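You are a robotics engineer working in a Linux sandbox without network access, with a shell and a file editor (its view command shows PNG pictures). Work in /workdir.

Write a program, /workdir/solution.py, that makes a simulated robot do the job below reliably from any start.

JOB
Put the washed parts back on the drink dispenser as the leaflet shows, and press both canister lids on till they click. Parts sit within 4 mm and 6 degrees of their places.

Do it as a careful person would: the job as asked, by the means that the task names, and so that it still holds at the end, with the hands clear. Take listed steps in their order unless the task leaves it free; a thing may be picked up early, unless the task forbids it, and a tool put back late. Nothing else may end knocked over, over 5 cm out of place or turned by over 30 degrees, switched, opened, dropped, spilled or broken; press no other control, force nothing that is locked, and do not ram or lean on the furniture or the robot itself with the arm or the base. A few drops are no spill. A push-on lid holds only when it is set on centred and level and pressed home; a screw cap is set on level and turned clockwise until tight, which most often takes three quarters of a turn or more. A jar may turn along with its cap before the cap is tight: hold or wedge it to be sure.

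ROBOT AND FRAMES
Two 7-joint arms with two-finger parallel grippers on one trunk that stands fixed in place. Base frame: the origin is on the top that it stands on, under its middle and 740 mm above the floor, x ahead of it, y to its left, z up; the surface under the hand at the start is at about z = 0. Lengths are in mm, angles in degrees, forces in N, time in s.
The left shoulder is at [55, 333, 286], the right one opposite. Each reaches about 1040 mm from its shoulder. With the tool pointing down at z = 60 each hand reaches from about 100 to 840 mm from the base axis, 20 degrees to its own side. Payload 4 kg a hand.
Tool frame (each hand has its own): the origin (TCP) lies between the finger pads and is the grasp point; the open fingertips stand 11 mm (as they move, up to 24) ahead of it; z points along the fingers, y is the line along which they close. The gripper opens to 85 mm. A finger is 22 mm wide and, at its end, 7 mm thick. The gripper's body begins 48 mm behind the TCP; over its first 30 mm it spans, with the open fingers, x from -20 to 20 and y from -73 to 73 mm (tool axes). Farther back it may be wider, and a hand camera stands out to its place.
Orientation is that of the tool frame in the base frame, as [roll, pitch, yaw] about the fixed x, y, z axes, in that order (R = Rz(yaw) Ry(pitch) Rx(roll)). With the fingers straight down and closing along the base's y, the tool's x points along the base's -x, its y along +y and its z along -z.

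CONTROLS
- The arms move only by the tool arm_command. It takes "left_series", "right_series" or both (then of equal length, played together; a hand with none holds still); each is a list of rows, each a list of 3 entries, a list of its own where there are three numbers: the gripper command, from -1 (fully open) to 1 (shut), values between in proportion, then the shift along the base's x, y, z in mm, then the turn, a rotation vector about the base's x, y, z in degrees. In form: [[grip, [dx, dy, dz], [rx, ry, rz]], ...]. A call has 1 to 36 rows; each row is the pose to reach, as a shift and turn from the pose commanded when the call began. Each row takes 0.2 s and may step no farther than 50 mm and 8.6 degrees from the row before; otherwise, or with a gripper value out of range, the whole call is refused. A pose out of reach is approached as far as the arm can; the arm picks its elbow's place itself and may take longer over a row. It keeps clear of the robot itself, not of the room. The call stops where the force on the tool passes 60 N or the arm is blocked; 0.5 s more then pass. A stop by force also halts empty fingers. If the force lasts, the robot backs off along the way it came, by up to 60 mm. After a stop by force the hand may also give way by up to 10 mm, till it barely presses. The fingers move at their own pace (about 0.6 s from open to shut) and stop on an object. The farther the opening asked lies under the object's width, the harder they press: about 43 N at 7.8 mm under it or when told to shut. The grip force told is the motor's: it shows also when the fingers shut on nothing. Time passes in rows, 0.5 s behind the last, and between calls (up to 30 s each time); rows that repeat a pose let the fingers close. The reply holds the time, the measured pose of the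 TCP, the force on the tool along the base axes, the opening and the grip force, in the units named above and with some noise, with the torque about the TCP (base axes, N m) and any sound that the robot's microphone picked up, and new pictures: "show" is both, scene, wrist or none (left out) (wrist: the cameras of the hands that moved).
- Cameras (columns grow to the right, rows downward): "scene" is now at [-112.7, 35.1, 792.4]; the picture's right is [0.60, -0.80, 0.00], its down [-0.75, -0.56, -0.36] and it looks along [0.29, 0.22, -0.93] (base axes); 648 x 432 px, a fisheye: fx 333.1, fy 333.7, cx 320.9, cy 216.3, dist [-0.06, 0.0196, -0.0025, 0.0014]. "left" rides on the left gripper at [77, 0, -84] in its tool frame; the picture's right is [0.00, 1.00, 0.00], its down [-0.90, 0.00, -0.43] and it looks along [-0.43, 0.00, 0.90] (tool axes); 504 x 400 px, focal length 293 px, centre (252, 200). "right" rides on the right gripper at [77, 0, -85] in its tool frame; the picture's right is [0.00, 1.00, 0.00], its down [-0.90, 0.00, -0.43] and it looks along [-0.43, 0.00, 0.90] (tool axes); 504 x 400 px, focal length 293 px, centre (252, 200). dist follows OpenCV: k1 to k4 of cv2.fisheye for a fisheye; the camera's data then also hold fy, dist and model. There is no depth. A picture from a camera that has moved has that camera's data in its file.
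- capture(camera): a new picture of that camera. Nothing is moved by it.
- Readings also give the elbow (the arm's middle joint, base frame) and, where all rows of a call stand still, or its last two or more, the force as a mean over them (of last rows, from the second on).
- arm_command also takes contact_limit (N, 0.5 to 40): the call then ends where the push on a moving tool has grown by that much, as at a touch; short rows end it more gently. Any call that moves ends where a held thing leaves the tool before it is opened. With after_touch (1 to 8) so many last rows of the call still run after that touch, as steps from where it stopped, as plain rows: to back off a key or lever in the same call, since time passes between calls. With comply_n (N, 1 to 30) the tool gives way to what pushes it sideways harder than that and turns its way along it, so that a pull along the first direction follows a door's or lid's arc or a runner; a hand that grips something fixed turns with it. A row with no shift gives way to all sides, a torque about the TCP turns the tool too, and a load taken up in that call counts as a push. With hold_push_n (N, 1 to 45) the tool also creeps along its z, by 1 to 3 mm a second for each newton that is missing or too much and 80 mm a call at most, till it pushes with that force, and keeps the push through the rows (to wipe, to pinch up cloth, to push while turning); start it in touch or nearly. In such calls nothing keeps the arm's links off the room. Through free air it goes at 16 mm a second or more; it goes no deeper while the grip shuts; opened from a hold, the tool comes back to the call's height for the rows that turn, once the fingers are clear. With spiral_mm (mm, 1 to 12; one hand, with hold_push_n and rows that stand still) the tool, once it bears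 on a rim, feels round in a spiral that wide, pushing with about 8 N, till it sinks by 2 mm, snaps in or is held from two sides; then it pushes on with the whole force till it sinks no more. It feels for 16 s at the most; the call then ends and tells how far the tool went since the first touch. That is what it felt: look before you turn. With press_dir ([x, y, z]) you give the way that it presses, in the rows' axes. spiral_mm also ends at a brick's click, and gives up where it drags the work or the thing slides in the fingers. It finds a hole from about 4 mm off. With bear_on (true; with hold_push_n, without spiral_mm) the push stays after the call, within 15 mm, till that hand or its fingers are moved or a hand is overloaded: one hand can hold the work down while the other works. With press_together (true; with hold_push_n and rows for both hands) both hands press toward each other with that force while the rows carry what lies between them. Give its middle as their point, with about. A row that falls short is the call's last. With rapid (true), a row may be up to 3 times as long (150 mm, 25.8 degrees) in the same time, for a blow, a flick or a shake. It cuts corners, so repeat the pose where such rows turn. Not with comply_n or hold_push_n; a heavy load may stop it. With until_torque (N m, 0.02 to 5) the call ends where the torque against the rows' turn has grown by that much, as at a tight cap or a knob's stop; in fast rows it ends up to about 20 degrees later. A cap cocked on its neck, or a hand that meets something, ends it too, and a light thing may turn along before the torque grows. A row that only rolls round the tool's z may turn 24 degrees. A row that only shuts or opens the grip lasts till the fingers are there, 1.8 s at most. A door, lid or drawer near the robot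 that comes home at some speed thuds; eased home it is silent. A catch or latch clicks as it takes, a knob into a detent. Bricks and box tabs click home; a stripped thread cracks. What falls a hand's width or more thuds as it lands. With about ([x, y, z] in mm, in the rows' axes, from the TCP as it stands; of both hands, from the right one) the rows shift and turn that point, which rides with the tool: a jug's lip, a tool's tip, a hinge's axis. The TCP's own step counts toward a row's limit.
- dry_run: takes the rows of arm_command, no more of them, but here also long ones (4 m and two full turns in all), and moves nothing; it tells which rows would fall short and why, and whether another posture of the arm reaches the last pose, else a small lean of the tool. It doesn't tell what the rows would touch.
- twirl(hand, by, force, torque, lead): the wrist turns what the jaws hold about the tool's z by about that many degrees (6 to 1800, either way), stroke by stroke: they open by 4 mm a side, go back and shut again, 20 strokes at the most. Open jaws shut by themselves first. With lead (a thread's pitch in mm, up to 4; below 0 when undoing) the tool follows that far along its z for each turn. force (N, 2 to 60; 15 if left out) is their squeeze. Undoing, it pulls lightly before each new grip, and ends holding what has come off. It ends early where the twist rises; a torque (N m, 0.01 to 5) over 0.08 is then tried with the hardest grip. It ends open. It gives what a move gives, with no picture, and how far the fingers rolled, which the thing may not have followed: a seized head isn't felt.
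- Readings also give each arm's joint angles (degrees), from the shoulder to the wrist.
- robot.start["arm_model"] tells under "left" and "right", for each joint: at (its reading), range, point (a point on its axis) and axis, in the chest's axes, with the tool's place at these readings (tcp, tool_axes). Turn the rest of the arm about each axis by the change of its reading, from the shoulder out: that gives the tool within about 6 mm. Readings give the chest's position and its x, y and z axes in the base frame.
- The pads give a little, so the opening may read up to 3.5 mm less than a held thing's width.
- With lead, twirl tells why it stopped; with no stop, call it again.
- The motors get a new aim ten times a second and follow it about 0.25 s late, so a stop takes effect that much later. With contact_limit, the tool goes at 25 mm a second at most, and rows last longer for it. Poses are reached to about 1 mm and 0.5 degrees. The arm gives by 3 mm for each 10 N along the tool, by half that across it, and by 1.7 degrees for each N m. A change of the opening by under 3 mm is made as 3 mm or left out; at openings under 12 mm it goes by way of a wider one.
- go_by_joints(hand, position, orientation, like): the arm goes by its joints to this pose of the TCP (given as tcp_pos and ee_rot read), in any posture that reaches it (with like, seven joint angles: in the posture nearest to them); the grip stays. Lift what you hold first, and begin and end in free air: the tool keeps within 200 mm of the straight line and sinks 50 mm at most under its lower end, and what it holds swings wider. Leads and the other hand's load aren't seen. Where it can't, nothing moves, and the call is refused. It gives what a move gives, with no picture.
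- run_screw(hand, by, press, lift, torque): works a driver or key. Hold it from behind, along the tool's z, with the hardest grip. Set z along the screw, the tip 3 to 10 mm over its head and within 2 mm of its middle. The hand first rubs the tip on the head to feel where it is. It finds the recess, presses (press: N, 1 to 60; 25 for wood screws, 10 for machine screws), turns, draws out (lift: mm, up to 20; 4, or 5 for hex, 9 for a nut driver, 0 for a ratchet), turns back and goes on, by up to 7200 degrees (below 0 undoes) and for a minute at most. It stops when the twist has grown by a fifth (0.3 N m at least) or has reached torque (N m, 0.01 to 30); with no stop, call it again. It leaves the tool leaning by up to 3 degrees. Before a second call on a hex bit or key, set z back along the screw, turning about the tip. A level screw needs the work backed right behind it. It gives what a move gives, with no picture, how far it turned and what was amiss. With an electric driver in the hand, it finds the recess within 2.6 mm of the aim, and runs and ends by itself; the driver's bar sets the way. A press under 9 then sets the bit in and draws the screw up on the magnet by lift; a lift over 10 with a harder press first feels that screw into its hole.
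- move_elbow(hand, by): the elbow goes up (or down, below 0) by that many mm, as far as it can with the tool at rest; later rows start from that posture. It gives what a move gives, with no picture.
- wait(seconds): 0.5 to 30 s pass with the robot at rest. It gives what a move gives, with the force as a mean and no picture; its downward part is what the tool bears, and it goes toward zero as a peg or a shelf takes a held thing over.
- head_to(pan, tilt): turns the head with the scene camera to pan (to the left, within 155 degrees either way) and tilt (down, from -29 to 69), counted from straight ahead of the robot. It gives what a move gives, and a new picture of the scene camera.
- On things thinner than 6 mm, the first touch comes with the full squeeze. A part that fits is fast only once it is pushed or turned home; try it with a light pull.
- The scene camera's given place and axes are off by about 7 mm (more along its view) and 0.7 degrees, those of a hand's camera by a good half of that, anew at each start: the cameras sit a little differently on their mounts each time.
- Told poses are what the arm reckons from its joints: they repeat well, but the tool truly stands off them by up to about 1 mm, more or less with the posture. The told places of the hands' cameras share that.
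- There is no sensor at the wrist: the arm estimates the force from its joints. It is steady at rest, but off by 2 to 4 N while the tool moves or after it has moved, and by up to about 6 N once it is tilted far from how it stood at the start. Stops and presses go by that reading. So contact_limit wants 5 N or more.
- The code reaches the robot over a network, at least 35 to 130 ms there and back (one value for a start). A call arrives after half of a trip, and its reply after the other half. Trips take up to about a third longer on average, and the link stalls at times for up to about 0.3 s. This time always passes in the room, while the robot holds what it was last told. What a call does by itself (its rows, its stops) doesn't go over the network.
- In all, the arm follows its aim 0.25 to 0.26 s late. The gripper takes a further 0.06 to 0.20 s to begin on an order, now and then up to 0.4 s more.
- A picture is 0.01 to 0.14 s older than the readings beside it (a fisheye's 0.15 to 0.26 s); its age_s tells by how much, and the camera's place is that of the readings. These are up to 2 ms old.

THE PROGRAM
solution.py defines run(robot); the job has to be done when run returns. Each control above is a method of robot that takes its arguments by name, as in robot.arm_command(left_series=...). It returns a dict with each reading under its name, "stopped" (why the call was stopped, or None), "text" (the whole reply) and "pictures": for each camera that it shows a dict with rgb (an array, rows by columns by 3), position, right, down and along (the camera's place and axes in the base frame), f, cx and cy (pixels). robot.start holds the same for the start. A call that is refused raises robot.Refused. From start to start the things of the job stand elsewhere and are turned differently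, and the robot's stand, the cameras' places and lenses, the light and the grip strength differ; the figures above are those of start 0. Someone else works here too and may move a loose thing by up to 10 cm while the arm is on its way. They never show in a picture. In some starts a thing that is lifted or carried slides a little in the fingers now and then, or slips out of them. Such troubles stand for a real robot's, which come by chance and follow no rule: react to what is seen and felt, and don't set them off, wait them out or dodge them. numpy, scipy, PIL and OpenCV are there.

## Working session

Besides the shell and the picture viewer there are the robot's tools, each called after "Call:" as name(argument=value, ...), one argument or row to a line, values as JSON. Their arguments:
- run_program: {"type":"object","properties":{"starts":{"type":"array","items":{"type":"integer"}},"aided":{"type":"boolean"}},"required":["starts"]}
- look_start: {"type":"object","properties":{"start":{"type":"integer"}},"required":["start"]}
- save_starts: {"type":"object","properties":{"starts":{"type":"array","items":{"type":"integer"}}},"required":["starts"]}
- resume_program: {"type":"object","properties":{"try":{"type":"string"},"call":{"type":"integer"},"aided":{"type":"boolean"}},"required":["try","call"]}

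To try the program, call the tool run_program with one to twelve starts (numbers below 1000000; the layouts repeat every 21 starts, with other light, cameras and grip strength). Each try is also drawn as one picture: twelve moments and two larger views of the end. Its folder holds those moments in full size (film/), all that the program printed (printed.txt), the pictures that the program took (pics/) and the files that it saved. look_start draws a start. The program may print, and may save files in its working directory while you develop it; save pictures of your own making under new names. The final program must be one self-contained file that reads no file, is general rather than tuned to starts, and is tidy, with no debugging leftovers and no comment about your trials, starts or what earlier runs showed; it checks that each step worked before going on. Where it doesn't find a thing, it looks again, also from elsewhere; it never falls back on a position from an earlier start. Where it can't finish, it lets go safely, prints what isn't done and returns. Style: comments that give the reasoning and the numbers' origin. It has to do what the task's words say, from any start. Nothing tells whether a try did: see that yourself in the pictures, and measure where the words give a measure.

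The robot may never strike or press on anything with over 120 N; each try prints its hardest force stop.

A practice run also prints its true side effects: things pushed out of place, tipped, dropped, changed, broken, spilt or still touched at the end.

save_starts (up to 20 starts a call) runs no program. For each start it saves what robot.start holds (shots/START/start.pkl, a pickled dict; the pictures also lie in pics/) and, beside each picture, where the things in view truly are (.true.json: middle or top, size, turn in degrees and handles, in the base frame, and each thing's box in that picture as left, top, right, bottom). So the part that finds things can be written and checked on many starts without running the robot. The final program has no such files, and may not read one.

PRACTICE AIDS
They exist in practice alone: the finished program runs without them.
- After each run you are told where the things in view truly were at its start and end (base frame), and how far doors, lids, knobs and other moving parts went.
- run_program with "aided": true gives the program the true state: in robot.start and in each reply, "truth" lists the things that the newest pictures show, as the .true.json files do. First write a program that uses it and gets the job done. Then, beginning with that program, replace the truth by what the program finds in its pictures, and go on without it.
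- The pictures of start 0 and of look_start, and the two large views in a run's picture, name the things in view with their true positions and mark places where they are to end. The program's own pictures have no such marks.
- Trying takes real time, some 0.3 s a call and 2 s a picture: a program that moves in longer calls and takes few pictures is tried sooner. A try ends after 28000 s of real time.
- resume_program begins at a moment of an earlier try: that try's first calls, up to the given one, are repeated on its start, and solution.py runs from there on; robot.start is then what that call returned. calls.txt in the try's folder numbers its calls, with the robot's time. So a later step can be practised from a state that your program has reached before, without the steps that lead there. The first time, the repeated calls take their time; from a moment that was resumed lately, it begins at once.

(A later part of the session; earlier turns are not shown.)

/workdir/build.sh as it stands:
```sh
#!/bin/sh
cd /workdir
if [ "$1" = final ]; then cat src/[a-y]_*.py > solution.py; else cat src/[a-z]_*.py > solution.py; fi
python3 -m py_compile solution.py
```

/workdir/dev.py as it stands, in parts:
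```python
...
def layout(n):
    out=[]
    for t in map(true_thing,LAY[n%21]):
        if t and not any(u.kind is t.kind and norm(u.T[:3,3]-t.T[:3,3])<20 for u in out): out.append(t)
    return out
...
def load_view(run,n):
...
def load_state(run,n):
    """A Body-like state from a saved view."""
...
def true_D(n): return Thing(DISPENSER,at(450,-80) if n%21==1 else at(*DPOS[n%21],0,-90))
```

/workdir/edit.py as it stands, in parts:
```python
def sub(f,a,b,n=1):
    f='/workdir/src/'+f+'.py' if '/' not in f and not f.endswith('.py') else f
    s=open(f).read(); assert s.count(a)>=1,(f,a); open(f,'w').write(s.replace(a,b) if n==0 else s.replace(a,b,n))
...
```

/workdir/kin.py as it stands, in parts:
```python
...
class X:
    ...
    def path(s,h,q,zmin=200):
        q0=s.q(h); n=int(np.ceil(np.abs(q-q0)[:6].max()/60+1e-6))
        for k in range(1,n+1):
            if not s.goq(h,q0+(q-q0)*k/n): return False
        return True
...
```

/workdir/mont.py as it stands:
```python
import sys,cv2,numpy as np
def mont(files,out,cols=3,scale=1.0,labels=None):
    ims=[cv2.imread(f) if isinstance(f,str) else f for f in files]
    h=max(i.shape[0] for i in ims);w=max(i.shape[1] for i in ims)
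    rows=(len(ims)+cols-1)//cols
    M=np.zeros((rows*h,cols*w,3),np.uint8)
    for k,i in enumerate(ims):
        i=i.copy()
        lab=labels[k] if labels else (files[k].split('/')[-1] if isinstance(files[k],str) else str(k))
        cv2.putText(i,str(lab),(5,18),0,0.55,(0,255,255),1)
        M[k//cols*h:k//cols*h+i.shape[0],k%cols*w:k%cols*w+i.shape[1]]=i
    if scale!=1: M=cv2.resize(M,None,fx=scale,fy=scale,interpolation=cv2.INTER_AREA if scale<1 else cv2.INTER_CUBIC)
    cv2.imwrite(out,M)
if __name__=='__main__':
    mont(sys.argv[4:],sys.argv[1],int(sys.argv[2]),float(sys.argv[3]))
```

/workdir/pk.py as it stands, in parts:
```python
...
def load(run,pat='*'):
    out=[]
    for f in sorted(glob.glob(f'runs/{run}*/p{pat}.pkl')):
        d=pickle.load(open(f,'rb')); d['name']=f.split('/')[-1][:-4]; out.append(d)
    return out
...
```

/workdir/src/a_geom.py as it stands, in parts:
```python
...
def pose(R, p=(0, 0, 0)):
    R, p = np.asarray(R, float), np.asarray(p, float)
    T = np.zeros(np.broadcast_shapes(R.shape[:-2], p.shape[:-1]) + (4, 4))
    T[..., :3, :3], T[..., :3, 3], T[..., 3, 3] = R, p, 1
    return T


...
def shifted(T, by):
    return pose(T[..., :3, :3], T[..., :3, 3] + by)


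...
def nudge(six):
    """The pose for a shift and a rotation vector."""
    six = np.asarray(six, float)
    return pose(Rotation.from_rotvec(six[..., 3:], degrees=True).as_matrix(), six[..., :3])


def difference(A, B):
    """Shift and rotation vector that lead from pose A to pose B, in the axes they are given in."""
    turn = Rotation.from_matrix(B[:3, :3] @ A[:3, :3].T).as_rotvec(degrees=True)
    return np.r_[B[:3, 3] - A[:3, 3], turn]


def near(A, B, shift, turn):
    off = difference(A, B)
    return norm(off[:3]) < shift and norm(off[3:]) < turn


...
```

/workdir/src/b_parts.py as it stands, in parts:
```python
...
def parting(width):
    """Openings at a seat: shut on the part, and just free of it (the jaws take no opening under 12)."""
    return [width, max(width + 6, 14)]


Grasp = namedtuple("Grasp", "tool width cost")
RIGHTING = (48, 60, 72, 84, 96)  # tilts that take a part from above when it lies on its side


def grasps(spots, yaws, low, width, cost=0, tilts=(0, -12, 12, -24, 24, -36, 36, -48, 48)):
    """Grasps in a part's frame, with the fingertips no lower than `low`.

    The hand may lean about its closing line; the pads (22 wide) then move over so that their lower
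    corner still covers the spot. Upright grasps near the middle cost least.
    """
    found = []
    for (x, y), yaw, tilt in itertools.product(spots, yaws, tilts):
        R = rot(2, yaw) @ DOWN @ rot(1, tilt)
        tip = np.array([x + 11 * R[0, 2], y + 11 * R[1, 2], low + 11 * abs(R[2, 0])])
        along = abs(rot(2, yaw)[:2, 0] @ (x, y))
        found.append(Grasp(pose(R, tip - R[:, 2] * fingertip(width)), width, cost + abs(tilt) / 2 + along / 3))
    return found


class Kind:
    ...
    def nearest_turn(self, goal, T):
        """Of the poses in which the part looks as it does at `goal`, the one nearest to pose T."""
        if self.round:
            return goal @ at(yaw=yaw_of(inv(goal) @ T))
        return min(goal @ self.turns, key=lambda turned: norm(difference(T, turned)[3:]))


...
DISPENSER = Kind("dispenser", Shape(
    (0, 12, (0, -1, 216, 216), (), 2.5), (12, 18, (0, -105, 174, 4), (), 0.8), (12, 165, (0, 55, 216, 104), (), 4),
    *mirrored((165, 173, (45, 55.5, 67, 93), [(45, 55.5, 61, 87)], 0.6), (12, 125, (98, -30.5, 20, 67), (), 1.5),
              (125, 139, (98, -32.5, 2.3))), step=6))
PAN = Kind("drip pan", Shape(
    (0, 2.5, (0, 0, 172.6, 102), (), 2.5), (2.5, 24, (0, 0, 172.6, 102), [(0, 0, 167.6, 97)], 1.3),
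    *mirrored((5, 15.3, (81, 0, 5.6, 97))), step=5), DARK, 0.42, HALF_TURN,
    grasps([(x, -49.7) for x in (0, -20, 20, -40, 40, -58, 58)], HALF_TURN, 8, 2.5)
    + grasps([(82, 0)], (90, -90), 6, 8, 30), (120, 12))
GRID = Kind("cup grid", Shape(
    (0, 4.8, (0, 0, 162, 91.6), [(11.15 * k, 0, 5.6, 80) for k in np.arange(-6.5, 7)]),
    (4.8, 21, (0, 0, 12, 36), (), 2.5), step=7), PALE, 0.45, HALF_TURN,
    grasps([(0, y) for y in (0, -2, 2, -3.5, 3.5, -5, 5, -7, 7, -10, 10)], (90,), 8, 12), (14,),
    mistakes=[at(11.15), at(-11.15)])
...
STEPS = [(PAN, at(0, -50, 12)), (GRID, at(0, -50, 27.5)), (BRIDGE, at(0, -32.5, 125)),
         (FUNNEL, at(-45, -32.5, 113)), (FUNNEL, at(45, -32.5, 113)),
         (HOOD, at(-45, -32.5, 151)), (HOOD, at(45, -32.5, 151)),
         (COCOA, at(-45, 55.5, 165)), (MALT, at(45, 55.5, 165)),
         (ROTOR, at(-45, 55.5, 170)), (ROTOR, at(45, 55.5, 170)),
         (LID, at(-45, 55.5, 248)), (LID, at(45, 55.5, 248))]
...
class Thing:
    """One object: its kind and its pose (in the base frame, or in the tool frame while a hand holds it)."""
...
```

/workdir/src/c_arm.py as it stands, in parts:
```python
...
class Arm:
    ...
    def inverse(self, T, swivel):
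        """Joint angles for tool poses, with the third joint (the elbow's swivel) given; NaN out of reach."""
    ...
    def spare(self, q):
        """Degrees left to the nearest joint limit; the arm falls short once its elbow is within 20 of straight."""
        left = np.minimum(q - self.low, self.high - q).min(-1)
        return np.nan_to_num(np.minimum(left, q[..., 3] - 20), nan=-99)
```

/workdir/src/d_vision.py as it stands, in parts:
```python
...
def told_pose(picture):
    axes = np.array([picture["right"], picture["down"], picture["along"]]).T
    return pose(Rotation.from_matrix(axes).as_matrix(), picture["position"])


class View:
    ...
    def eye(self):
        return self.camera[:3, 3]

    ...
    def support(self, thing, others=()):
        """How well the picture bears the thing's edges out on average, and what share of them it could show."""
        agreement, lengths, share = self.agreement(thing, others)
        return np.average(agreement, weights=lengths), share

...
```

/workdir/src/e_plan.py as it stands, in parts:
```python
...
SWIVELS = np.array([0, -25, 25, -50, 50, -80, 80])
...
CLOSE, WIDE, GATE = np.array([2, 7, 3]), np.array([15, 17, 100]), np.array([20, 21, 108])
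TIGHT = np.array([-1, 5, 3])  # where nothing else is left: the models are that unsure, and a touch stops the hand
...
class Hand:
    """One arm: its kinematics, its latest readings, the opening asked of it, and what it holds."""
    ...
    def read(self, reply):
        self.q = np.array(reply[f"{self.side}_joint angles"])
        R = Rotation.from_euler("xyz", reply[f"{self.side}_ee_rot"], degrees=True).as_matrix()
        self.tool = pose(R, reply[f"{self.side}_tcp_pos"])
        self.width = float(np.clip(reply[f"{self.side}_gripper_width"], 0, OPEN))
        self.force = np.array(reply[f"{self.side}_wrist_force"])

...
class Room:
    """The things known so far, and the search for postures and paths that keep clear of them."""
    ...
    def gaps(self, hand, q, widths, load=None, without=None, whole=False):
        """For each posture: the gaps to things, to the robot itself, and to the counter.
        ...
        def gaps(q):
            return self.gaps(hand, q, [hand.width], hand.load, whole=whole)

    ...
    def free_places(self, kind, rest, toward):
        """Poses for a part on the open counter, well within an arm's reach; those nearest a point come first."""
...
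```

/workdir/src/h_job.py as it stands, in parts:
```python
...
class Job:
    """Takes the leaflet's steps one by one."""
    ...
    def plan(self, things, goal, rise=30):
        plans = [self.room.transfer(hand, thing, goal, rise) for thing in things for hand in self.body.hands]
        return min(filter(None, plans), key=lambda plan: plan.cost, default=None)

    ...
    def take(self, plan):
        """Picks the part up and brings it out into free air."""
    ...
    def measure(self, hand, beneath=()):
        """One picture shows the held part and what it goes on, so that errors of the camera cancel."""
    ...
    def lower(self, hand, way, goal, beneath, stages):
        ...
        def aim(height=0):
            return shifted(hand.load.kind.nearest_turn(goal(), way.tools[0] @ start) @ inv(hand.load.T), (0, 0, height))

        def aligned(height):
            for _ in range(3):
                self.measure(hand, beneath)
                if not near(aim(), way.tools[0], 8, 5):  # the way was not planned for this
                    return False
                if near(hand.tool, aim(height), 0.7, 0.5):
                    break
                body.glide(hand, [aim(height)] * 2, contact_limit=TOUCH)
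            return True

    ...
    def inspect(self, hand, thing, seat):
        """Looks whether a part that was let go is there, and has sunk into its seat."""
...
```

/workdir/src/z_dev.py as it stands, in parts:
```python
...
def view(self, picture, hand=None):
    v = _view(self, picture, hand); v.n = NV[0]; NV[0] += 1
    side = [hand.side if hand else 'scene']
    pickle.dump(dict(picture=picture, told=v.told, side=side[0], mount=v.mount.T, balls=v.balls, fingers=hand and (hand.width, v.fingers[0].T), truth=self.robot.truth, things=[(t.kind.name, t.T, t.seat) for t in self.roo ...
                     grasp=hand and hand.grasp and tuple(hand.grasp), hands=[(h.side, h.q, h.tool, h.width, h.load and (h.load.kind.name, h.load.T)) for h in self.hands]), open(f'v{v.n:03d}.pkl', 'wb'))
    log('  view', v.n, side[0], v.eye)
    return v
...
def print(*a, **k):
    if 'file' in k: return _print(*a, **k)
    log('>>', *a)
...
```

```bash
cd /workdir && cp keep/final_v1.py solution.py; cat src/c_arm.py | sed -n 14,80p
```

```text
class Arm:
    """Closed-form kinematics of one seven-joint arm, with its sizes taken from the robot's own model."""

    def __init__(self, start, side):
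        model = start["arm_model"][side]
        points = np.array(model["point"] + [model["tcp"]]) + start["chest position"]
        axes = np.array(model["axis"])
        for i, angle in enumerate(model["at"]):  # turn every joint back to zero: the arm then stands upright
            R = Rotation.from_rotvec(-axes[i] / norm(axes[i]) * angle, degrees=True).as_matrix()
            points[i + 1:] = (points[i + 1:] - points[i]) @ R.T + points[i]
            axes[i + 1:] = axes[i + 1:] @ R.T
        self.sign = np.sign(axes[:, 1] + axes[:, 2])
        self.shoulder = np.array([*points[0, :2], points[1, 2]])
        self.offsets = np.diff(points[[0, 2, 6], 1])
        self.lengths = np.diff(points[[1, 3, 5, 7], 2])
        self.low, self.high = np.array(model["range"]).T
        self.column = row_of_balls(self.shoulder * [1, 1, 0], self.shoulder, 46, 30)

    def forward(self, q):
        """The tool's pose, and balls that fill the links from the shoulder (first 10) to the wrist."""
        t = np.moveaxis(np.asarray(q) * self.sign, -1, 0)
        upper = rot(2, t[0]) @ rot(1, t[1])
        fore = upper @ rot(2, t[2]) @ rot(1, t[3])
        wrist_joint = fore @ rot(2, t[4])
        R = wrist_joint @ rot(1, t[5]) @ rot(2, t[6] + 180)
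        elbow = self.shoulder + upper @ [0, self.offsets[0], self.lengths[0]]
        wrist = elbow + fore @ [0, self.offsets[1], self.lengths[1]]
        centres = [self.shoulder + k * upper[..., 1] for k in (-20, 20)]
        centres += [self.shoulder + k * (elbow - self.shoulder) for k in np.arange(1, 9) / 9]
        centres += [elbow + k * fore[..., 1] for k in (-20, 20)]
        centres += [elbow + k * (wrist - elbow) for k in np.arange(1, 6) / 6]
        centres += [wrist + k * wrist_joint[..., 1] for k in (-14, 14)]
        return pose(R, wrist + R[..., 2] * self.lengths[2]), np.stack(centres, -2)

    LINK_RADII = np.array([45] * 2 + [48] * 2 + [52] * 6 + [50] * 7 + [42] * 2, float)

    def inverse(self, T, swivel):
        """Joint angles for tool poses, with the third joint (the elbow's swivel) given; NaN out of reach."""
        (a, b), (L1, L2, L3) = self.offsets, self.lengths
        d = T[..., :3, 3] - T[..., :3, 2] * L3 - self.shoulder
        t3 = np.radians(swivel * self.sign[2]) + 0 * d[..., 0]
        c3, s3 = np.cos(t3), np.sin(t3)
        A, B = 2 * L1 * L2, 2 * a * L2 * s3
        C = (d ** 2).sum(-1) - a * a - b * b - L1 * L1 - L2 * L2 - 2 * a * b * c3
        with np.errstate(invalid="ignore"):
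            t4 = np.arctan2(B, A) + np.arccos(C / np.hypot(A, B))
            vx, vy = L2 * np.sin(t4) * c3 - b * s3, a + L2 * np.sin(t4) * s3 + b * c3
            out = np.sqrt(d[..., 0] ** 2 + d[..., 1] ** 2 - vy ** 2)
        t1 = np.arctan2(d[..., 1], d[..., 0]) - np.arctan2(vy, out)
        t2 = np.arctan2(out, d[..., 2]) - np.arctan2(vx, L1 + L2 * np.cos(t4))
        t = list(np.degrees([t1, t2, t3, t4]))
        M = np.swapaxes(rot(2, t[0]) @ rot(1, t[1]) @ rot(2, t[2]) @ rot(1, t[3]), -1, -2) @ T[..., :3, :3]
        k = np.where(M[..., 0, 2] >= 0, 1, -1)  # of the wrist's two solutions, the one with less twist
        t += list(np.degrees([np.arctan2(k * M[..., 1, 2], k * M[..., 0, 2]),
                              k * np.arccos(np.clip(M[..., 2, 2], -1, 1)),
                              np.arctan2(k * M[..., 2, 1], -k * M[..., 2, 0]) - np.pi]))
        return (np.stack(t, -1) * self.sign + 180) % 360 - 180

    def spare(self, q):
        """Degrees left to the nearest joint limit; the arm falls short once its elbow is within 20 of straight."""
        left = np.minimum(q - self.low, self.high - q).min(-1)
        return np.nan_to_num(np.minimum(left, q[..., 3] - 20), nan=-99)
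```

```bash
cd /workdir && cat /tmp/t12.py; nproc; cat edit.py
```

```text
__import__('sys').path.insert(0,'/workdir')
from dev import *
from multiprocessing import Pool
EXTRA={4:(270,600),12:(270,500),19:(320,550)}
class Done(Exception): pass
class J(Job):
    def __init__(s,room,H): s.room=room; s.body=type('B',(),dict(hands=H))
    def take(s,plan): s.first=plan
    def deliver(s,h,way,goal): s.place=goal(); return s.first.thing
def one(n):
    st=pickle.load(open(f'shots/{n}/start.pkl','rb')); H=[Hand(st,s) for s in ('left','right')]; H[0].other,H[1].other=H[1],H[0]
    room=Room(); room.things=layout(n); room.floor=0
    if n in EXTRA: room.things.append(Thing(DISPENSER,at(*EXTRA[n],0,-90)))
    room.dispenser=[t for t in room.things if t.kind is DISPENSER][0]; out=f'{n} {room.dispenser.T[:2,3]}: '; t0=time.time(); job=J(room,H)
    f=lambda p:f'{p.hand.side[0]}{p.cost:.0f}/{np.degrees(np.arccos(-p.grasp.tool[2,2])):.0f}'
    for kind,seat in STEPS:
        c=[t for t in room.things if t.kind is kind and t.seat is None]; goal=room.dispenser.T@seat
        if not c: t=Thing(kind,goal); t.seat=seat; room.things.append(t); out+=' ?'; continue
        p=job.plan(c,goal,kind.stages[0]); out+=f' {kind.name.split()[-1][:3]}:'
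        if not p:
            t=c[0]; t1=time.time()
            try:
                out+=f'{t.T[:2,3]}'; job.relay(t,goal); out+=f'{f(job.first)}>{t.T[:2,3]}({time.time()-t1:.0f}s)'; p=job.plan(c,goal,kind.stages[0])
            except Trouble as e: out+=f'FAIL({time.time()-t1:.0f}s)'
        if p: t=p.thing; out+=f(p)
        t.T=goal; t.seat=seat
    return out+f' {time.time()-t0:.0f}s'
with Pool(2) as p:
    for o in p.imap(one,eval(sys.argv[1])): print(o,flush=True)
2
def sub(f,a,b,n=1):
    f='/workdir/src/'+f+'.py' if '/' not in f and not f.endswith('.py') else f
    s=open(f).read(); assert s.count(a)>=1,(f,a); open(f,'w').write(s.replace(a,b) if n==0 else s.replace(a,b,n))
def cut(f,a,b,new):
    f='/workdir/src/'+f+'.py' if '/' not in f and not f.endswith('.py') else f
    s=open(f).read(); i=s.index(a); j=s.index(b,i) if b else len(s); open(f,'w').write(s[:i]+new+s[j:])
```

```bash
cd /workdir && cat > /tmp/t61.py <<'E'
__import__('sys').path.insert(0,'/workdir')
import os; os.chdir('/workdir')
from dev import *
from multiprocessing import Pool
def one(n):
    st=pickle.load(open(f'shots/{n}/start.pkl','rb')); H=[Hand(st,s) for s in ('left','right')]; H[0].other,H[1].other=H[1],H[0]
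    room=Room(); room.things=[t for t in layout(n) if t.kind is not DISPENSER]; room.floor=0
    room.dispenser=true_D(n); room.things.append(room.dispenser); out=f'{n:2} {room.dispenser.T[:2,3]}: '; t0=time.time()
    job=Job.__new__(Job); job.room=room; job.body=type('B',(),dict(hands=H))
    for kind,seat in STEPS:
        c=[t for t in room.things if t.kind is kind and t.seat is None]; goal=room.dispenser.T@seat
        if not c: t=Thing(kind,goal); t.seat=seat; room.things.append(t); out+=' ?'; continue
        p=job.plan(c,goal,kind.stages[0]); t=c[0]
        if p:
            t=p.thing; a=p.hand.arm; s=[min(a.spare(q) for q in w.joints[:3]) for w in (p.take,p.put)]
            if min(s)<6: out+=f' {kind.name.split()[-1][:4]}:{p.hand.side[0]}{p.cost:.0f}(take {s[0]:.1f} put {s[1]:.1f} sw {p.put.joints[0][2]:.0f})'
        else: out+=f' {kind.name.split()[-1][:4]}:relay'
        t.T=goal; t.seat=seat
    return out+f' {time.time()-t0:.0f}s'
with Pool(2) as p:
    for o in p.imap(one,eval(sys.argv[1])): print(o,flush=True)
E
python3 /tmp/t61.py "range(21)"
```

```text
 0 [270. 300.]:  lid:r24(take 18.1 put 3.9 sw 0) 8s
 1 [450. -80.]:  pan:relay 12s
 2 [270. 350.]:  8s
 3 [320. 650.]:  cani:l34(take 1.3 put 36.6 sw 0) 5s
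 4 [270. 600.]:  grid:l37(take 2.9 put 9.7 sw 0) brid:relay roto:relay 5s
 5 [320. 350.]:  7s
 6 [320. 350.]:  9s
 7 [270. 600.]:  brid:relay ? ? roto:l38(take 3.7 put 40.1 sw 0) 4s
 8 [320. 650.]:  6s
 9 [320. 350.]:  8s
10 [320. 250.]:  9s
11 [320. 650.]:  grid:l47(take 0.5 put 16.4 sw 0) ? roto:relay ? lid:l44(take 1.2 put 34.9 sw 0) 4s
12 [270. 500.]:  grid:l47(take 30.9 put 0.7 sw -25) brid:l31(take 2.1 put 19.1 sw 0) 6s
13 [270. 350.]:  7s
14 [320. 350.]:  ? 6s
15 [320. 450.]:  grid:l43(take 8.4 put 0.8 sw 0) 7s
16 [320. 650.]:  grid:l38(take 4.6 put 16.7 sw 0) roto:l41(take 5.7 put 39.0 sw 0) 6s
17 [270. 350.]:  cani:l28(take 4.9 put 17.7 sw 0) 7s
18 [320. 300.]:  ? 7s
19 [320. 550.]:  pan:l57(take 1.7 put 26.8 sw 0) grid:relay brid:l42(take 1.6 put 37.8 sw 0) ? 5s
20 [270. 300.]:  cani:l49(take 3.0 put 10.6 sw 0) 9s
```

```bash
cd /workdir && cat > /tmp/t62.py <<'E'
__import__('sys').path.insert(0,'/workdir')
import os; os.chdir('/workdir')
from dev import *
for n in (12,15):
    st=pickle.load(open(f'shots/{n}/start.pkl','rb')); H=[Hand(st,s) for s in ('left','right')]; H[0].other,H[1].other=H[1],H[0]
    room=Room(); room.things=[t for t in layout(n) if t.kind not in (DISPENSER,PAN,GRID)]; room.floor=0
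    room.dispenser=D=true_D(n); room.things+=[D,Thing(PAN,D.T@STEPS[0][1],STEPS[0][1])]
    goal=D.T@STEPS[1][1]
    for h in H:
      rows=[]
      for y in (0,-3.5,-7,-10,3.5,7,10):
        for g in grasps([(0,y)],(90,),8,12,0,(0,-4,4,-8,8,-12,12,-24,24,-36,36)):
          for k,turn in enumerate(GRID.turns):
            T=goal@turn@g.tool
            for sw in SWIVELS:
                q=h.arm.inverse(T,sw); sp=h.arm.spare(q)
                if sp>-1:
                    gp=room.gaps(h,q[None],parting(12))[0]
                    if (gp>=TIGHT).all(): rows.append((float(sp),y,round(np.degrees(np.arcsin(g.tool[1,2]))),k,int(sw),gp,q.round()))
      rows.sort(key=lambda r:-min(r[0],5)-min(r[5][0],6)-min(r[5][1]-5,6))
      print(n,h.side,len(rows))
      for r in rows[:9]: print('  spare %.1f'%r[0],*r[1:])
E
python3 /tmp/t62.py
```

```text
12 left 49
  spare 1.6 -7 0 0 -80 [ 8.  40.  35.5] [-98.  54. -80. 143.  73.  56. 143.]
  spare 1.3 -7 0 0 -50 [ 8.  40.  35.5] [-85.  32. -50. 144.  61.  28. 162.]
  spare 1.2 -10 0 0 -80 [11.  40.  35.5] [-98.  54. -80. 144.  73.  56. 143.]
  spare 3.9 -10 -4 0 -80 [ 3.2 40.  35.7] [-94.  55. -80. 141.  70.  61. 143.]
  spare 0.9 -10 0 0 -50 [11.  40.  35.5] [-86.  32. -50. 144.  61.  28. 162.]
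  spare 3.6 -10 -4 0 -50 [ 3.2 40.  35.7] [-82.  33. -50. 141.  57.  33. 163.]
  spare 0.7 -7 0 0 -25 [ 8.  40.  35.5] [ -68.   25.  -25.  144.   38.   17. -172.]
  spare 2.0 -3.5 0 0 -80 [ 4.5 40.  35.5] [-97.  54. -80. 143.  73.  56. 143.]
  spare 0.4 -10 0 0 -25 [11.  40.  35.5] [ -68.   25.  -25.  145.   39.   16. -172.]
12 right 0
15 left 60
  spare 2.8 -7 0 0 -80 [ 8.  40.  35.5] [-80.  54. -80. 142.  73.  57. 127.]
  spare 2.5 -7 0 0 -50 [ 8.  40.  35.5] [-68.  32. -50. 143.  60.  28. 146.]
  spare 2.3 -10 0 0 -80 [11.  40.  35.5] [-81.  54. -80. 143.  73.  57. 127.]
  spare 5.7 -10 -4 0 -80 [ 3.2 40.  35.7] [-78.  56. -80. 139.  69.  61. 129.]
  spare 5.4 -10 -4 0 -50 [ 3.2 40.  35.7] [-66.  34. -50. 140.  54.  34. 150.]
  spare 2.0 -10 0 0 -50 [11.  40.  35.5] [-68.  32. -50. 143.  60.  28. 146.]
  spare 1.9 -7 0 0 -25 [ 8.  40.  35.5] [-50.  25. -25. 143.  37.  17. 172.]
  spare 3.3 -3.5 0 0 -80 [ 4.5 40.  35.5] [-80.  55. -80. 142.  73.  57. 127.]
  spare 1.5 -10 0 0 -25 [11.  40.  35.5] [-51.  25. -25. 143.  37.  17. 172.]
15 right 0
```

```bash
cd /workdir && cat > /tmp/t63.py <<'E'
import os; os.chdir('/workdir')
exec(open('dev.py').read())
from PIL import Image
def pic(n):
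    d=json.load(open(f'runs/032_start117/pics/{n}_left.json')); d['rgb']=np.array(Image.open(f'runs/032_start117/pics/{n}_left.png').convert('RGB')); return d
b=load_state('033_start117',21); ref=load_view('033_start117',21)
h=b.hands[0]; h.mount.T=ref.mount.T; h.load=None; h.width=18
job=Job.__new__(Job); job.body=b; job.room=room=b.room
D=room.dispenser; seat=STEPS[1][1]; goal=D.T@seat
p=pic('090'); h.tool=told_pose(p)@inv(h.sight); h.q=h.arm.inverse(h.tool,0); v=b.view(p,h); b.look=lambda hand: v
g=Thing(GRID,shifted(goal,(4,4,0))); room.things.append(g)
try: job.inspect(h,g,seat)
except Trouble as e: print(e)
print(difference(GRID.nearest_turn(goal,g.T),g.T), v.support(g,room.things))
def tryit(T):
    out=[]
    for close in (CLOSE,TIGHT):
        room.close=close; g.T=T; t0=time.time()
        p=job.plan([g],goal,14)
        if p: out.append('direct'); break
        place=room.free_places(GRID,np.eye(4),T[:3,3])
        p=any(job.plan([g],pl) for pl in place[::25])
        out.append('relay' if p else 'none')
        if p: break
    return out
T=g.T
print('as seen',tryit(T))
rng=np.random.default_rng(0)
for i in range(16):
    six=np.r_[rng.uniform(-5,5),rng.uniform(-4,4),rng.uniform(-1,6),rng.uniform(-7,7),rng.uniform(-5,5),rng.uniform(-2,2)]
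    print(six,tryit(goal@nudge(six)),flush=True)
E
time python3 /tmp/t63.py
```

```text
the cup grid does not sit in its place
[ 3.4  6.5 -0.7  7.8  0.5  0.4] (np.float64(0.7439841563595778), np.float64(0.9729299363057324))
as seen ['none', 'none']
[ 1.4 -1.8 -0.7 -6.8  3.1  1.7] ['none', 'none']
[ 1.1  1.8  2.8  6.1  3.2 -2. ] ['none', 'relay']
[ 3.6 -3.7  4.1 -4.5  3.6  0.2] ['none', 'none']
[-2.  -0.6 -0.8 -5.3  1.7  0.6] ['none', 'none']
[ 1.2 -0.9  6.   6.7  1.9  0.6] ['relay']
[ 1.9 -0.9 -0.1  3.1  0.3 -0.8] ['none', 'none']
[-0.1  3.1  5.5 -2.   0.7 -0.7] ['relay']
[ 0.9 -1.3  1.7  5.5 -2.7  0.5] ['relay']
[-4.2  2.7  4.5 -3.6  3.8 -1.8] ['none', 'relay']
[-1.6 -2.8  2.2  4.1 -2.7 -1.8] ['direct']
[-1.  -2.4 -0.4  1.1 -2.   0.7] ['direct']
[-3.   3.5  1.6 -5.5  1.3  1.7] ['none', 'none']
[-0.6  3.6  2.5 -1.   1.2  2. ] ['none', 'direct']
[ 4.5 -0.3  4.3 -0.   0.3  1.1] ['direct']
[-0.9  1.9  4.   6.  -3.9  0.9] ['direct']
[ 4.3  3.7 -0.9  5.1  4.8  1.8] ['none', 'none']
real	0m43.007s
user	0m47.867s
sys	0m0.575s
```

```bash
cd /workdir && python3 - <<'E'
from edit import *
sub('b_parts','''RIGHTING = (48, 60, 72, 84, 96)  # tilts that take a part from above when it lies on its side
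''','''TILTS = (0, -12, 12, -24, 24, -36, 36, -48, 48)
FINE_TILTS = (*TILTS, -4, 4, -8, 8)  # between the tower and an arm's column, only a few degrees of lean are free
RIGHTING = (48, 60, 72, 84, 96)  # tilts that take a part from above when it lies on its side
''')
sub('b_parts','tilts=(0, -12, 12, -24, 24, -36, 36, -48, 48))','tilts=TILTS)')
sub('b_parts','-10, 10)], (90,), 8, 12), (14,),','-10, 10)], (90,), 8, 12, 0, FINE_TILTS), (14,),')
sub('h_job','''        def aligned(height):
            for _ in range(3):
                self.measure(hand, beneath)
                if not near(aim(), way.tools[0], 8, 5):  # the way was not planned for this
                    return False
''','''        def as_planned():
            """Measures anew, and tells whether the way still fits: the aim is near it, and within the joints' ends."""
            self.measure(hand, beneath)
            spare = hand.arm.spare(hand.arm.inverse(aim(), way.joints[0][2]))
            return near(aim(), way.tools[0], 8, 5) and spare > -0.3  # the arm makes up for that much with its elbow

        def aligned(height):
            for _ in range(3):
                if not as_planned():
                    return False
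''')
sub('h_job','''        self.measure(hand, beneath)
        if not near(aim(), way.tools[0], 8, 5):
            return False
        path =''','''        if not as_planned():
            return False
        path =''')
sub('h_job','''            self.measure(hand, beneath)
            if not near(aim(), way.tools[0], 8, 5):
                return False
            if hand.tool''','''            if not as_planned():
                return False
            if hand.tool''')
E
time python3 /tmp/t63.py; python3 /tmp/t61.py "[0,2,4,11,12,13,15,17,19,20]"
```

```text
the cup grid does not sit in its place
[ 3.4  6.5 -0.7  7.8  0.5  0.4] (np.float64(0.7439841563595778), np.float64(0.9729299363057324))
as seen ['none', 'none']
[ 1.4 -1.8 -0.7 -6.8  3.1  1.7] ['none', 'none']
[ 1.1  1.8  2.8  6.1  3.2 -2. ] ['none', 'relay']
[ 3.6 -3.7  4.1 -4.5  3.6  0.2] ['none', 'none']
[-2.  -0.6 -0.8 -5.3  1.7  0.6] ['none', 'relay']
[ 1.2 -0.9  6.   6.7  1.9  0.6] ['relay']
[ 1.9 -0.9 -0.1  3.1  0.3 -0.8] ['relay']
[-0.1  3.1  5.5 -2.   0.7 -0.7] ['relay']
[ 0.9 -1.3  1.7  5.5 -2.7  0.5] ['direct']
[-4.2  2.7  4.5 -3.6  3.8 -1.8] ['none', 'relay']
[-1.6 -2.8  2.2  4.1 -2.7 -1.8] ['direct']
[-1.  -2.4 -0.4  1.1 -2.   0.7] ['direct']
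[-3.   3.5  1.6 -5.5  1.3  1.7] ['relay']
[-0.6  3.6  2.5 -1.   1.2  2. ] ['none', 'direct']
[ 4.5 -0.3  4.3 -0.   0.3  1.1] ['direct']
[-0.9  1.9  4.   6.  -3.9  0.9] ['direct']
[ 4.3  3.7 -0.9  5.1  4.8  1.8] ['none', 'none']
 0 [270. 300.]:  lid:r24(take 18.1 put 3.9 sw 0) 8s
 2 [270. 350.]:  8s
 4 [270. 600.]:  grid:l34(take 1.0 put 12.7 sw 0) brid:relay roto:relay 6s
11 [320. 650.]:  grid:l47(take 0.5 put 16.4 sw 0) ? roto:relay ? lid:l44(take 1.2 put 34.9 sw 0) 5s
12 [270. 500.]:  grid:l47(take 30.9 put 0.7 sw -25) brid:l31(take 2.1 put 19.1 sw 0) 7s
13 [270. 350.]:  8s
15 [320. 450.]:  grid:l43(take 8.4 put 0.8 sw 0) 7s
17 [270. 350.]:  cani:l28(take 4.9 put 17.7 sw 0) 7s
19 [320. 550.]:  pan:l57(take 1.7 put 26.8 sw 0) grid:relay brid:l42(take 1.6 put 37.8 sw 0) ? 4s
20 [270. 300.]:  cani:l49(take 3.0 put 10.6 sw 0) 8s
real	0m58.516s
user	1m2.783s
sys	0m0.391s
```

```bash
cd /workdir && python3 - <<'E'
from edit import *
sub('h_job','''            spare = hand.arm.spare(hand.arm.inverse(aim(), way.joints[0][2]))
            return near(aim(), way.tools[0], 8, 5) and spare > -0.3  # the arm makes up for that much with its elbow
''','''            postures = hand.arm.inverse(aim(), hand.q[2] + np.array([-15, 0, 15]))  # the arm swivels a little by itself
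            return near(aim(), way.tools[0], 8, 5) and hand.arm.spare(postures).max() > 0
''')
E
cat > /tmp/t64.py <<'E'
import os; os.chdir('/workdir')
exec(open('dev.py').read())
b=load_state('033_start117',21); h=b.hands[0]
for pitch in (0,1,2,3,4.1,-2):
    T=pose(Rotation.from_euler('xyz',[180,pitch,180],degrees=True).as_matrix(),(214.2,500.4,62.5))
    print(pitch,[h.arm.spare(h.arm.inverse(T,s+np.array([-15,0,15]))) for s in (0,-25,-50,-80)])
E
python3 /tmp/t64.py; grep -n -E "refresh|>>|PLAN|sightings" runs/033_start117/log.txt | sed -n 6,22p | cut -c1-200
```

```text
0 [array([0.8, 0.4, 0. ]), array([1.4, 1.1, 0.7]), array([ 1.8,  1.6, -3.3]), array([1.9, 1.9, 1.8])]
1 [array([ 0.2, -0.2, -0.6]), array([0.8, 0.5, 0.1]), array([ 1.2,  1. , -3.6]), array([1.3, 1.3, 1.2])]
2 [array([-0.4, -0.8, -1.2]), array([ 0.2, -0.1, -0.5]), array([ 0.6,  0.4, -3.7]), array([0.7, 0.7, 0.6])]
3 [array([-1. , -1.4, -1.8]), array([-0.4, -0.7, -1.1]), array([-0. , -0.2, -3.8]), array([ 0.1,  0.1, -0. ])]
4.1 [array([-1.7, -2.1, -2.5]), array([-1.1, -1.4, -1.8]), array([-0.7, -0.9, -3.7]), array([-0.6, -0.6, -0.7])]
-2 [array([2.1, 1.7, 1.3]), array([2. , 2.3, 2. ]), array([ 3.1,  2.9, -2.8]), array([3.2, 3.2, 3.1])]
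21:sightings 1.3s [('grid', 0.6, [136.0, -90.0], ('grid', 0.5, [136.0, -79.0]]
25:sightings 1.0s []
29:sightings 1.2s [('grid', 2.5, [121.0, -25.0], ('grid', 8.4, [131.0, -69.0]]
47:PLAN 0.8s ('left', 'drip pan', 44, [ -5.4, -49.7,  34.7], [0.41, 0.0, -0.91], [ 69.1,  38.1,   0. , 124.4,  31.3,  37.5,  22.7], [-70. ,  34.5,   0. , 130.3, -12.8,  38.7,  -8.2])
62:sightings 0.1s [('pan', 2.8, [208.0, 135.0], ('pan', 0.0, [215.0, 149.0]]
63:refresh 0.2s True drip pan [207.6 135.3  -0. ] [0.67, 0.68] ([-0.4, -1.7, -0. , -0.2], 0)
96:PLAN 0.6s ('left', 'cup grid', 48, [ 0. , -3.5, 32.5], [0.0, 0.0, -1.0], [ 79.1,  37.6,   0. , 114.2,   0. ,  28.2, -91.8], [ -47.7,   22.2,    0. ,  144.5,   -0. ,   13.3, -132.1])
104:sightings 0.3s [('grid', 8.8, [130.0, -71.0], ('grid', 6.4, [128.0, -60.0]]
105:refresh 0.3s True cup grid [130.4 -70.8   0. ] [0.74, 1.0] ([-0.6, -0.8,  0. , -0.4], 0)
135:PLAN 0.2s ('left', 'bowl bridge', 30, [ 0. ,  2.8, 37.3], [-0.0, -0.21, -0.98], [  24. ,   29.7,    0. ,  142.7,   40.2,   16.8, -155.6], [ -35. ,   11.9,    0. ,  125.8,    8.7,   52.5, -150.8])
142:sightings 0.2s [('bridge', 3.9, [286.0, 295.0]]
143:refresh 0.2s True bowl bridge [285.9 295.   -0. ] [0.51, 1.0] ([ 0.9, -1. , -0. ,  0.2], 0)
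148:>> the bowl bridge is not where it was
149:PLAN 0.2s ('left', 'bowl bridge', 31, [ 0. , -1.5, 37.9], [-0.0, -0.41, -0.91], [  34.3,   34.6,    0. ,  137.8,   42.2,   29.1, -167.4], [ -29.6,   19.5,    0. ,  119.4,   13.1,   62.8, -158.6])
161:sightings 0.1s [('bridge', 4.7, [318.0, 336.0]]
162:refresh 0.2s True bowl bridge [318.3 336.   -0. ] [0.55, 1.0] ([ 0.3, -1. , -0. ,  0.2], 0)
164:>> the bowl bridge is not where it was
```

```bash
cd /workdir && cat > /tmp/t65.py <<'E'
__import__('sys').path.insert(0,'/workdir')
import os; os.chdir('/workdir')
from dev import *
fine=GRID.takes; coarse=[g for g in fine if round(np.degrees(np.arccos(-g.tool[2,2])))%12==0]
for n in range(21):
    st=pickle.load(open(f'shots/{n}/start.pkl','rb')); H=[Hand(st,s) for s in ('left','right')]; H[0].other,H[1].other=H[1],H[0]
    room=Room(); room.things=[t for t in layout(n) if t.kind not in (DISPENSER,PAN)]; room.floor=0
    room.dispenser=D=true_D(n); room.things+=[D,Thing(PAN,D.T@STEPS[0][1],STEPS[0][1])]
    job=Job.__new__(Job); job.room=room; job.body=type('B',(),dict(hands=H)); g=[t for t in room.things if t.kind is GRID]
    out=f'{n:2}'
    for takes in (coarse,fine):
        GRID.takes=takes; t0=time.time(); p=job.plan(g,D.T@STEPS[1][1],14)
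        if p: out+=f' | {p.hand.side[0]} {p.cost:.0f} tilt {np.degrees(np.arcsin(p.grasp.tool[1,2])):4.0f} y {p.grasp.tool[1,3]:5.1f} gaps {room.gaps(p.hand,p.put.joints[0][None],parting(12))[0][:2]} spare {p.hand.arm.spare(p.take.joints[0]):.1f} {p.hand.arm.spare(p.put.joints[0]):.1f} {time.time()-t0:.1f}s'
        else: out+=' | none'
    print(out,flush=True)
E
python3 /tmp/t65.py
```

```text
 0 | r 36 tilt    0 y  -2.0 gaps [ 3. 12.] spare 20.5 34.7 0.7s | r 36 tilt    0 y  -2.0 gaps [ 3. 12.] spare 20.5 34.7 0.8s
 1 | l 21 tilt   12 y  -2.8 gaps [18.3 40. ] spare 12.1 32.7 1.0s | r 21 tilt    4 y  -4.4 gaps [11.8 40. ] spare 15.7 35.9 1.2s
 2 | r 42 tilt    0 y  -2.0 gaps [3.  9.6] spare 46.2 14.3 0.7s | r 42 tilt    0 y  -2.0 gaps [3.  9.6] spare 46.2 14.3 0.8s
 3 | l 25 tilt   12 y  -2.8 gaps [18.3 40. ] spare 10.4 21.3 0.5s | l 24 tilt    8 y  -1.9 gaps [15.8 40. ] spare 8.9 23.2 0.6s
 4 | l 37 tilt   12 y  -2.8 gaps [18.3 40. ] spare 2.9 9.7 0.5s | l 34 tilt    4 y  -4.4 gaps [11.8 40. ] spare 1.0 12.7 0.6s
 5 | r 21 tilt   12 y  -2.8 gaps [18.3 37.5] spare 47.9 16.3 0.6s | r 19 tilt    8 y  -1.9 gaps [15.8 40. ] spare 43.4 13.6 1.1s
 6 | r 21 tilt   12 y  -2.8 gaps [18.3 37.6] spare 54.4 16.3 0.6s | r 18 tilt    8 y  -1.9 gaps [15.8 40. ] spare 51.1 13.6 0.7s
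 7 | l 52 tilt   48 y -10.0 gaps [22.1 40. ] spare 10.1 7.1 0.6s | l 52 tilt   48 y -10.0 gaps [22.1 40. ] spare 10.1 7.1 0.6s
 8 | l 19 tilt    0 y -10.0 gaps [11. 40.] spare 12.7 26.4 0.5s | l 17 tilt    4 y  -4.4 gaps [11.8 40. ] spare 13.6 24.9 0.7s
 9 | r 20 tilt   12 y  -2.8 gaps [18.3 37.5] spare 49.6 16.3 0.6s | r 19 tilt    8 y  -1.9 gaps [15.8 40. ] spare 45.3 13.6 0.8s
10 | r 20 tilt    0 y -10.0 gaps [11. 40.] spare 29.0 46.0 0.6s | r 18 tilt    4 y  -4.4 gaps [11.8 40. ] spare 31.6 47.5 1.0s
11 | l 47 tilt   24 y -12.5 gaps [13.5 40. ] spare 0.5 16.4 0.5s | l 47 tilt   24 y -12.5 gaps [13.5 40. ] spare 0.5 16.4 0.5s
12 | l 47 tilt    0 y  -7.0 gaps [ 8. 40.] spare 30.9 0.7 0.5s | l 47 tilt    0 y  -7.0 gaps [ 8. 40.] spare 30.9 0.7 0.6s
13 | r 42 tilt    0 y  -2.0 gaps [3.  9.6] spare 36.5 14.3 0.6s | r 42 tilt    0 y  -2.0 gaps [3.  9.6] spare 36.5 14.3 0.7s
14 | r 21 tilt   12 y  -2.8 gaps [18.3 37.4] spare 47.7 16.4 0.5s | r 19 tilt    8 y  -1.9 gaps [15.8 40. ] spare 43.9 13.6 0.9s
15 | l 43 tilt    0 y -10.0 gaps [11. 40.] spare 8.4 0.8 0.4s | l 43 tilt    0 y -10.0 gaps [11. 40.] spare 8.4 0.8 0.5s
16 | l 38 tilt   24 y  -5.5 gaps [20.1 40. ] spare 4.6 16.7 0.5s | l 38 tilt   24 y  -5.5 gaps [20.1 40. ] spare 4.6 16.7 0.5s
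17 | r 41 tilt    0 y  -2.0 gaps [3.  9.6] spare 41.2 14.4 0.4s | r 41 tilt    0 y  -2.0 gaps [3.  9.6] spare 41.2 14.4 0.5s
18 | r 19 tilt    0 y -10.0 gaps [11. 40.] spare 55.4 30.7 0.5s | r 18 tilt    4 y  -4.4 gaps [11.8 40. ] spare 58.2 32.4 1.0s
19 | none | none
20 | r 53 tilt    0 y  -7.0 gaps [8.  7.2] spare 27.1 35.1 0.8s | r 53 tilt    0 y  -7.0 gaps [8.  7.2] spare 27.1 35.1 1.0s
```

```bash
cd /workdir && ./build.sh final && awk 'length>120{print FILENAME": "FNR}' solution.py; diff keep/final_v1.py solution.py; cp solution.py keep/final_v2.py
```

```text
240a241,242
> TILTS = (0, -12, 12, -24, 24, -36, 36, -48, 48)
> FINE_TILTS = (*TILTS, -4, 4, -8, 8)  # between the tower and an arm's column, only a few degrees of lean are free
244c246
< def grasps(spots, yaws, low, width, cost=0, tilts=(0, -12, 12, -24, 24, -36, 36, -48, 48)):
---
> def grasps(spots, yaws, low, width, cost=0, tilts=TILTS):
311c313
<     grasps([(0, y) for y in (0, -2, 2, -3.5, 3.5, -5, 5, -7, 7, -10, 10)], (90,), 8, 12), (14,),
---
>     grasps([(0, y) for y in (0, -2, 2, -3.5, 3.5, -5, 5, -7, 7, -10, 10)], (90,), 8, 12, 0, FINE_TILTS), (14,),
1540a1543,1548
>         def as_planned():
>             """Measures anew, and tells whether the way still fits: the aim is near it, and within the joints' ends."""
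>             self.measure(hand, beneath)
>             postures = hand.arm.inverse(aim(), hand.q[2] + np.array([-15, 0, 15]))  # the arm swivels a little by itself
>             return near(aim(), way.tools[0], 8, 5) and hand.arm.spare(postures).max() > 0
> 
1543,1544c1551
<                 self.measure(hand, beneath)
<                 if not near(aim(), way.tools[0], 8, 5):  # the way was not planned for this
---
>                 if not as_planned():
1551,1552c1558
<         self.measure(hand, beneath)
<         if not near(aim(), way.tools[0], 8, 5):
---
>         if not as_planned():
1567,1568c1573
<             self.measure(hand, beneath)
<             if not near(aim(), way.tools[0], 8, 5):
---
>             if not as_planned():
```

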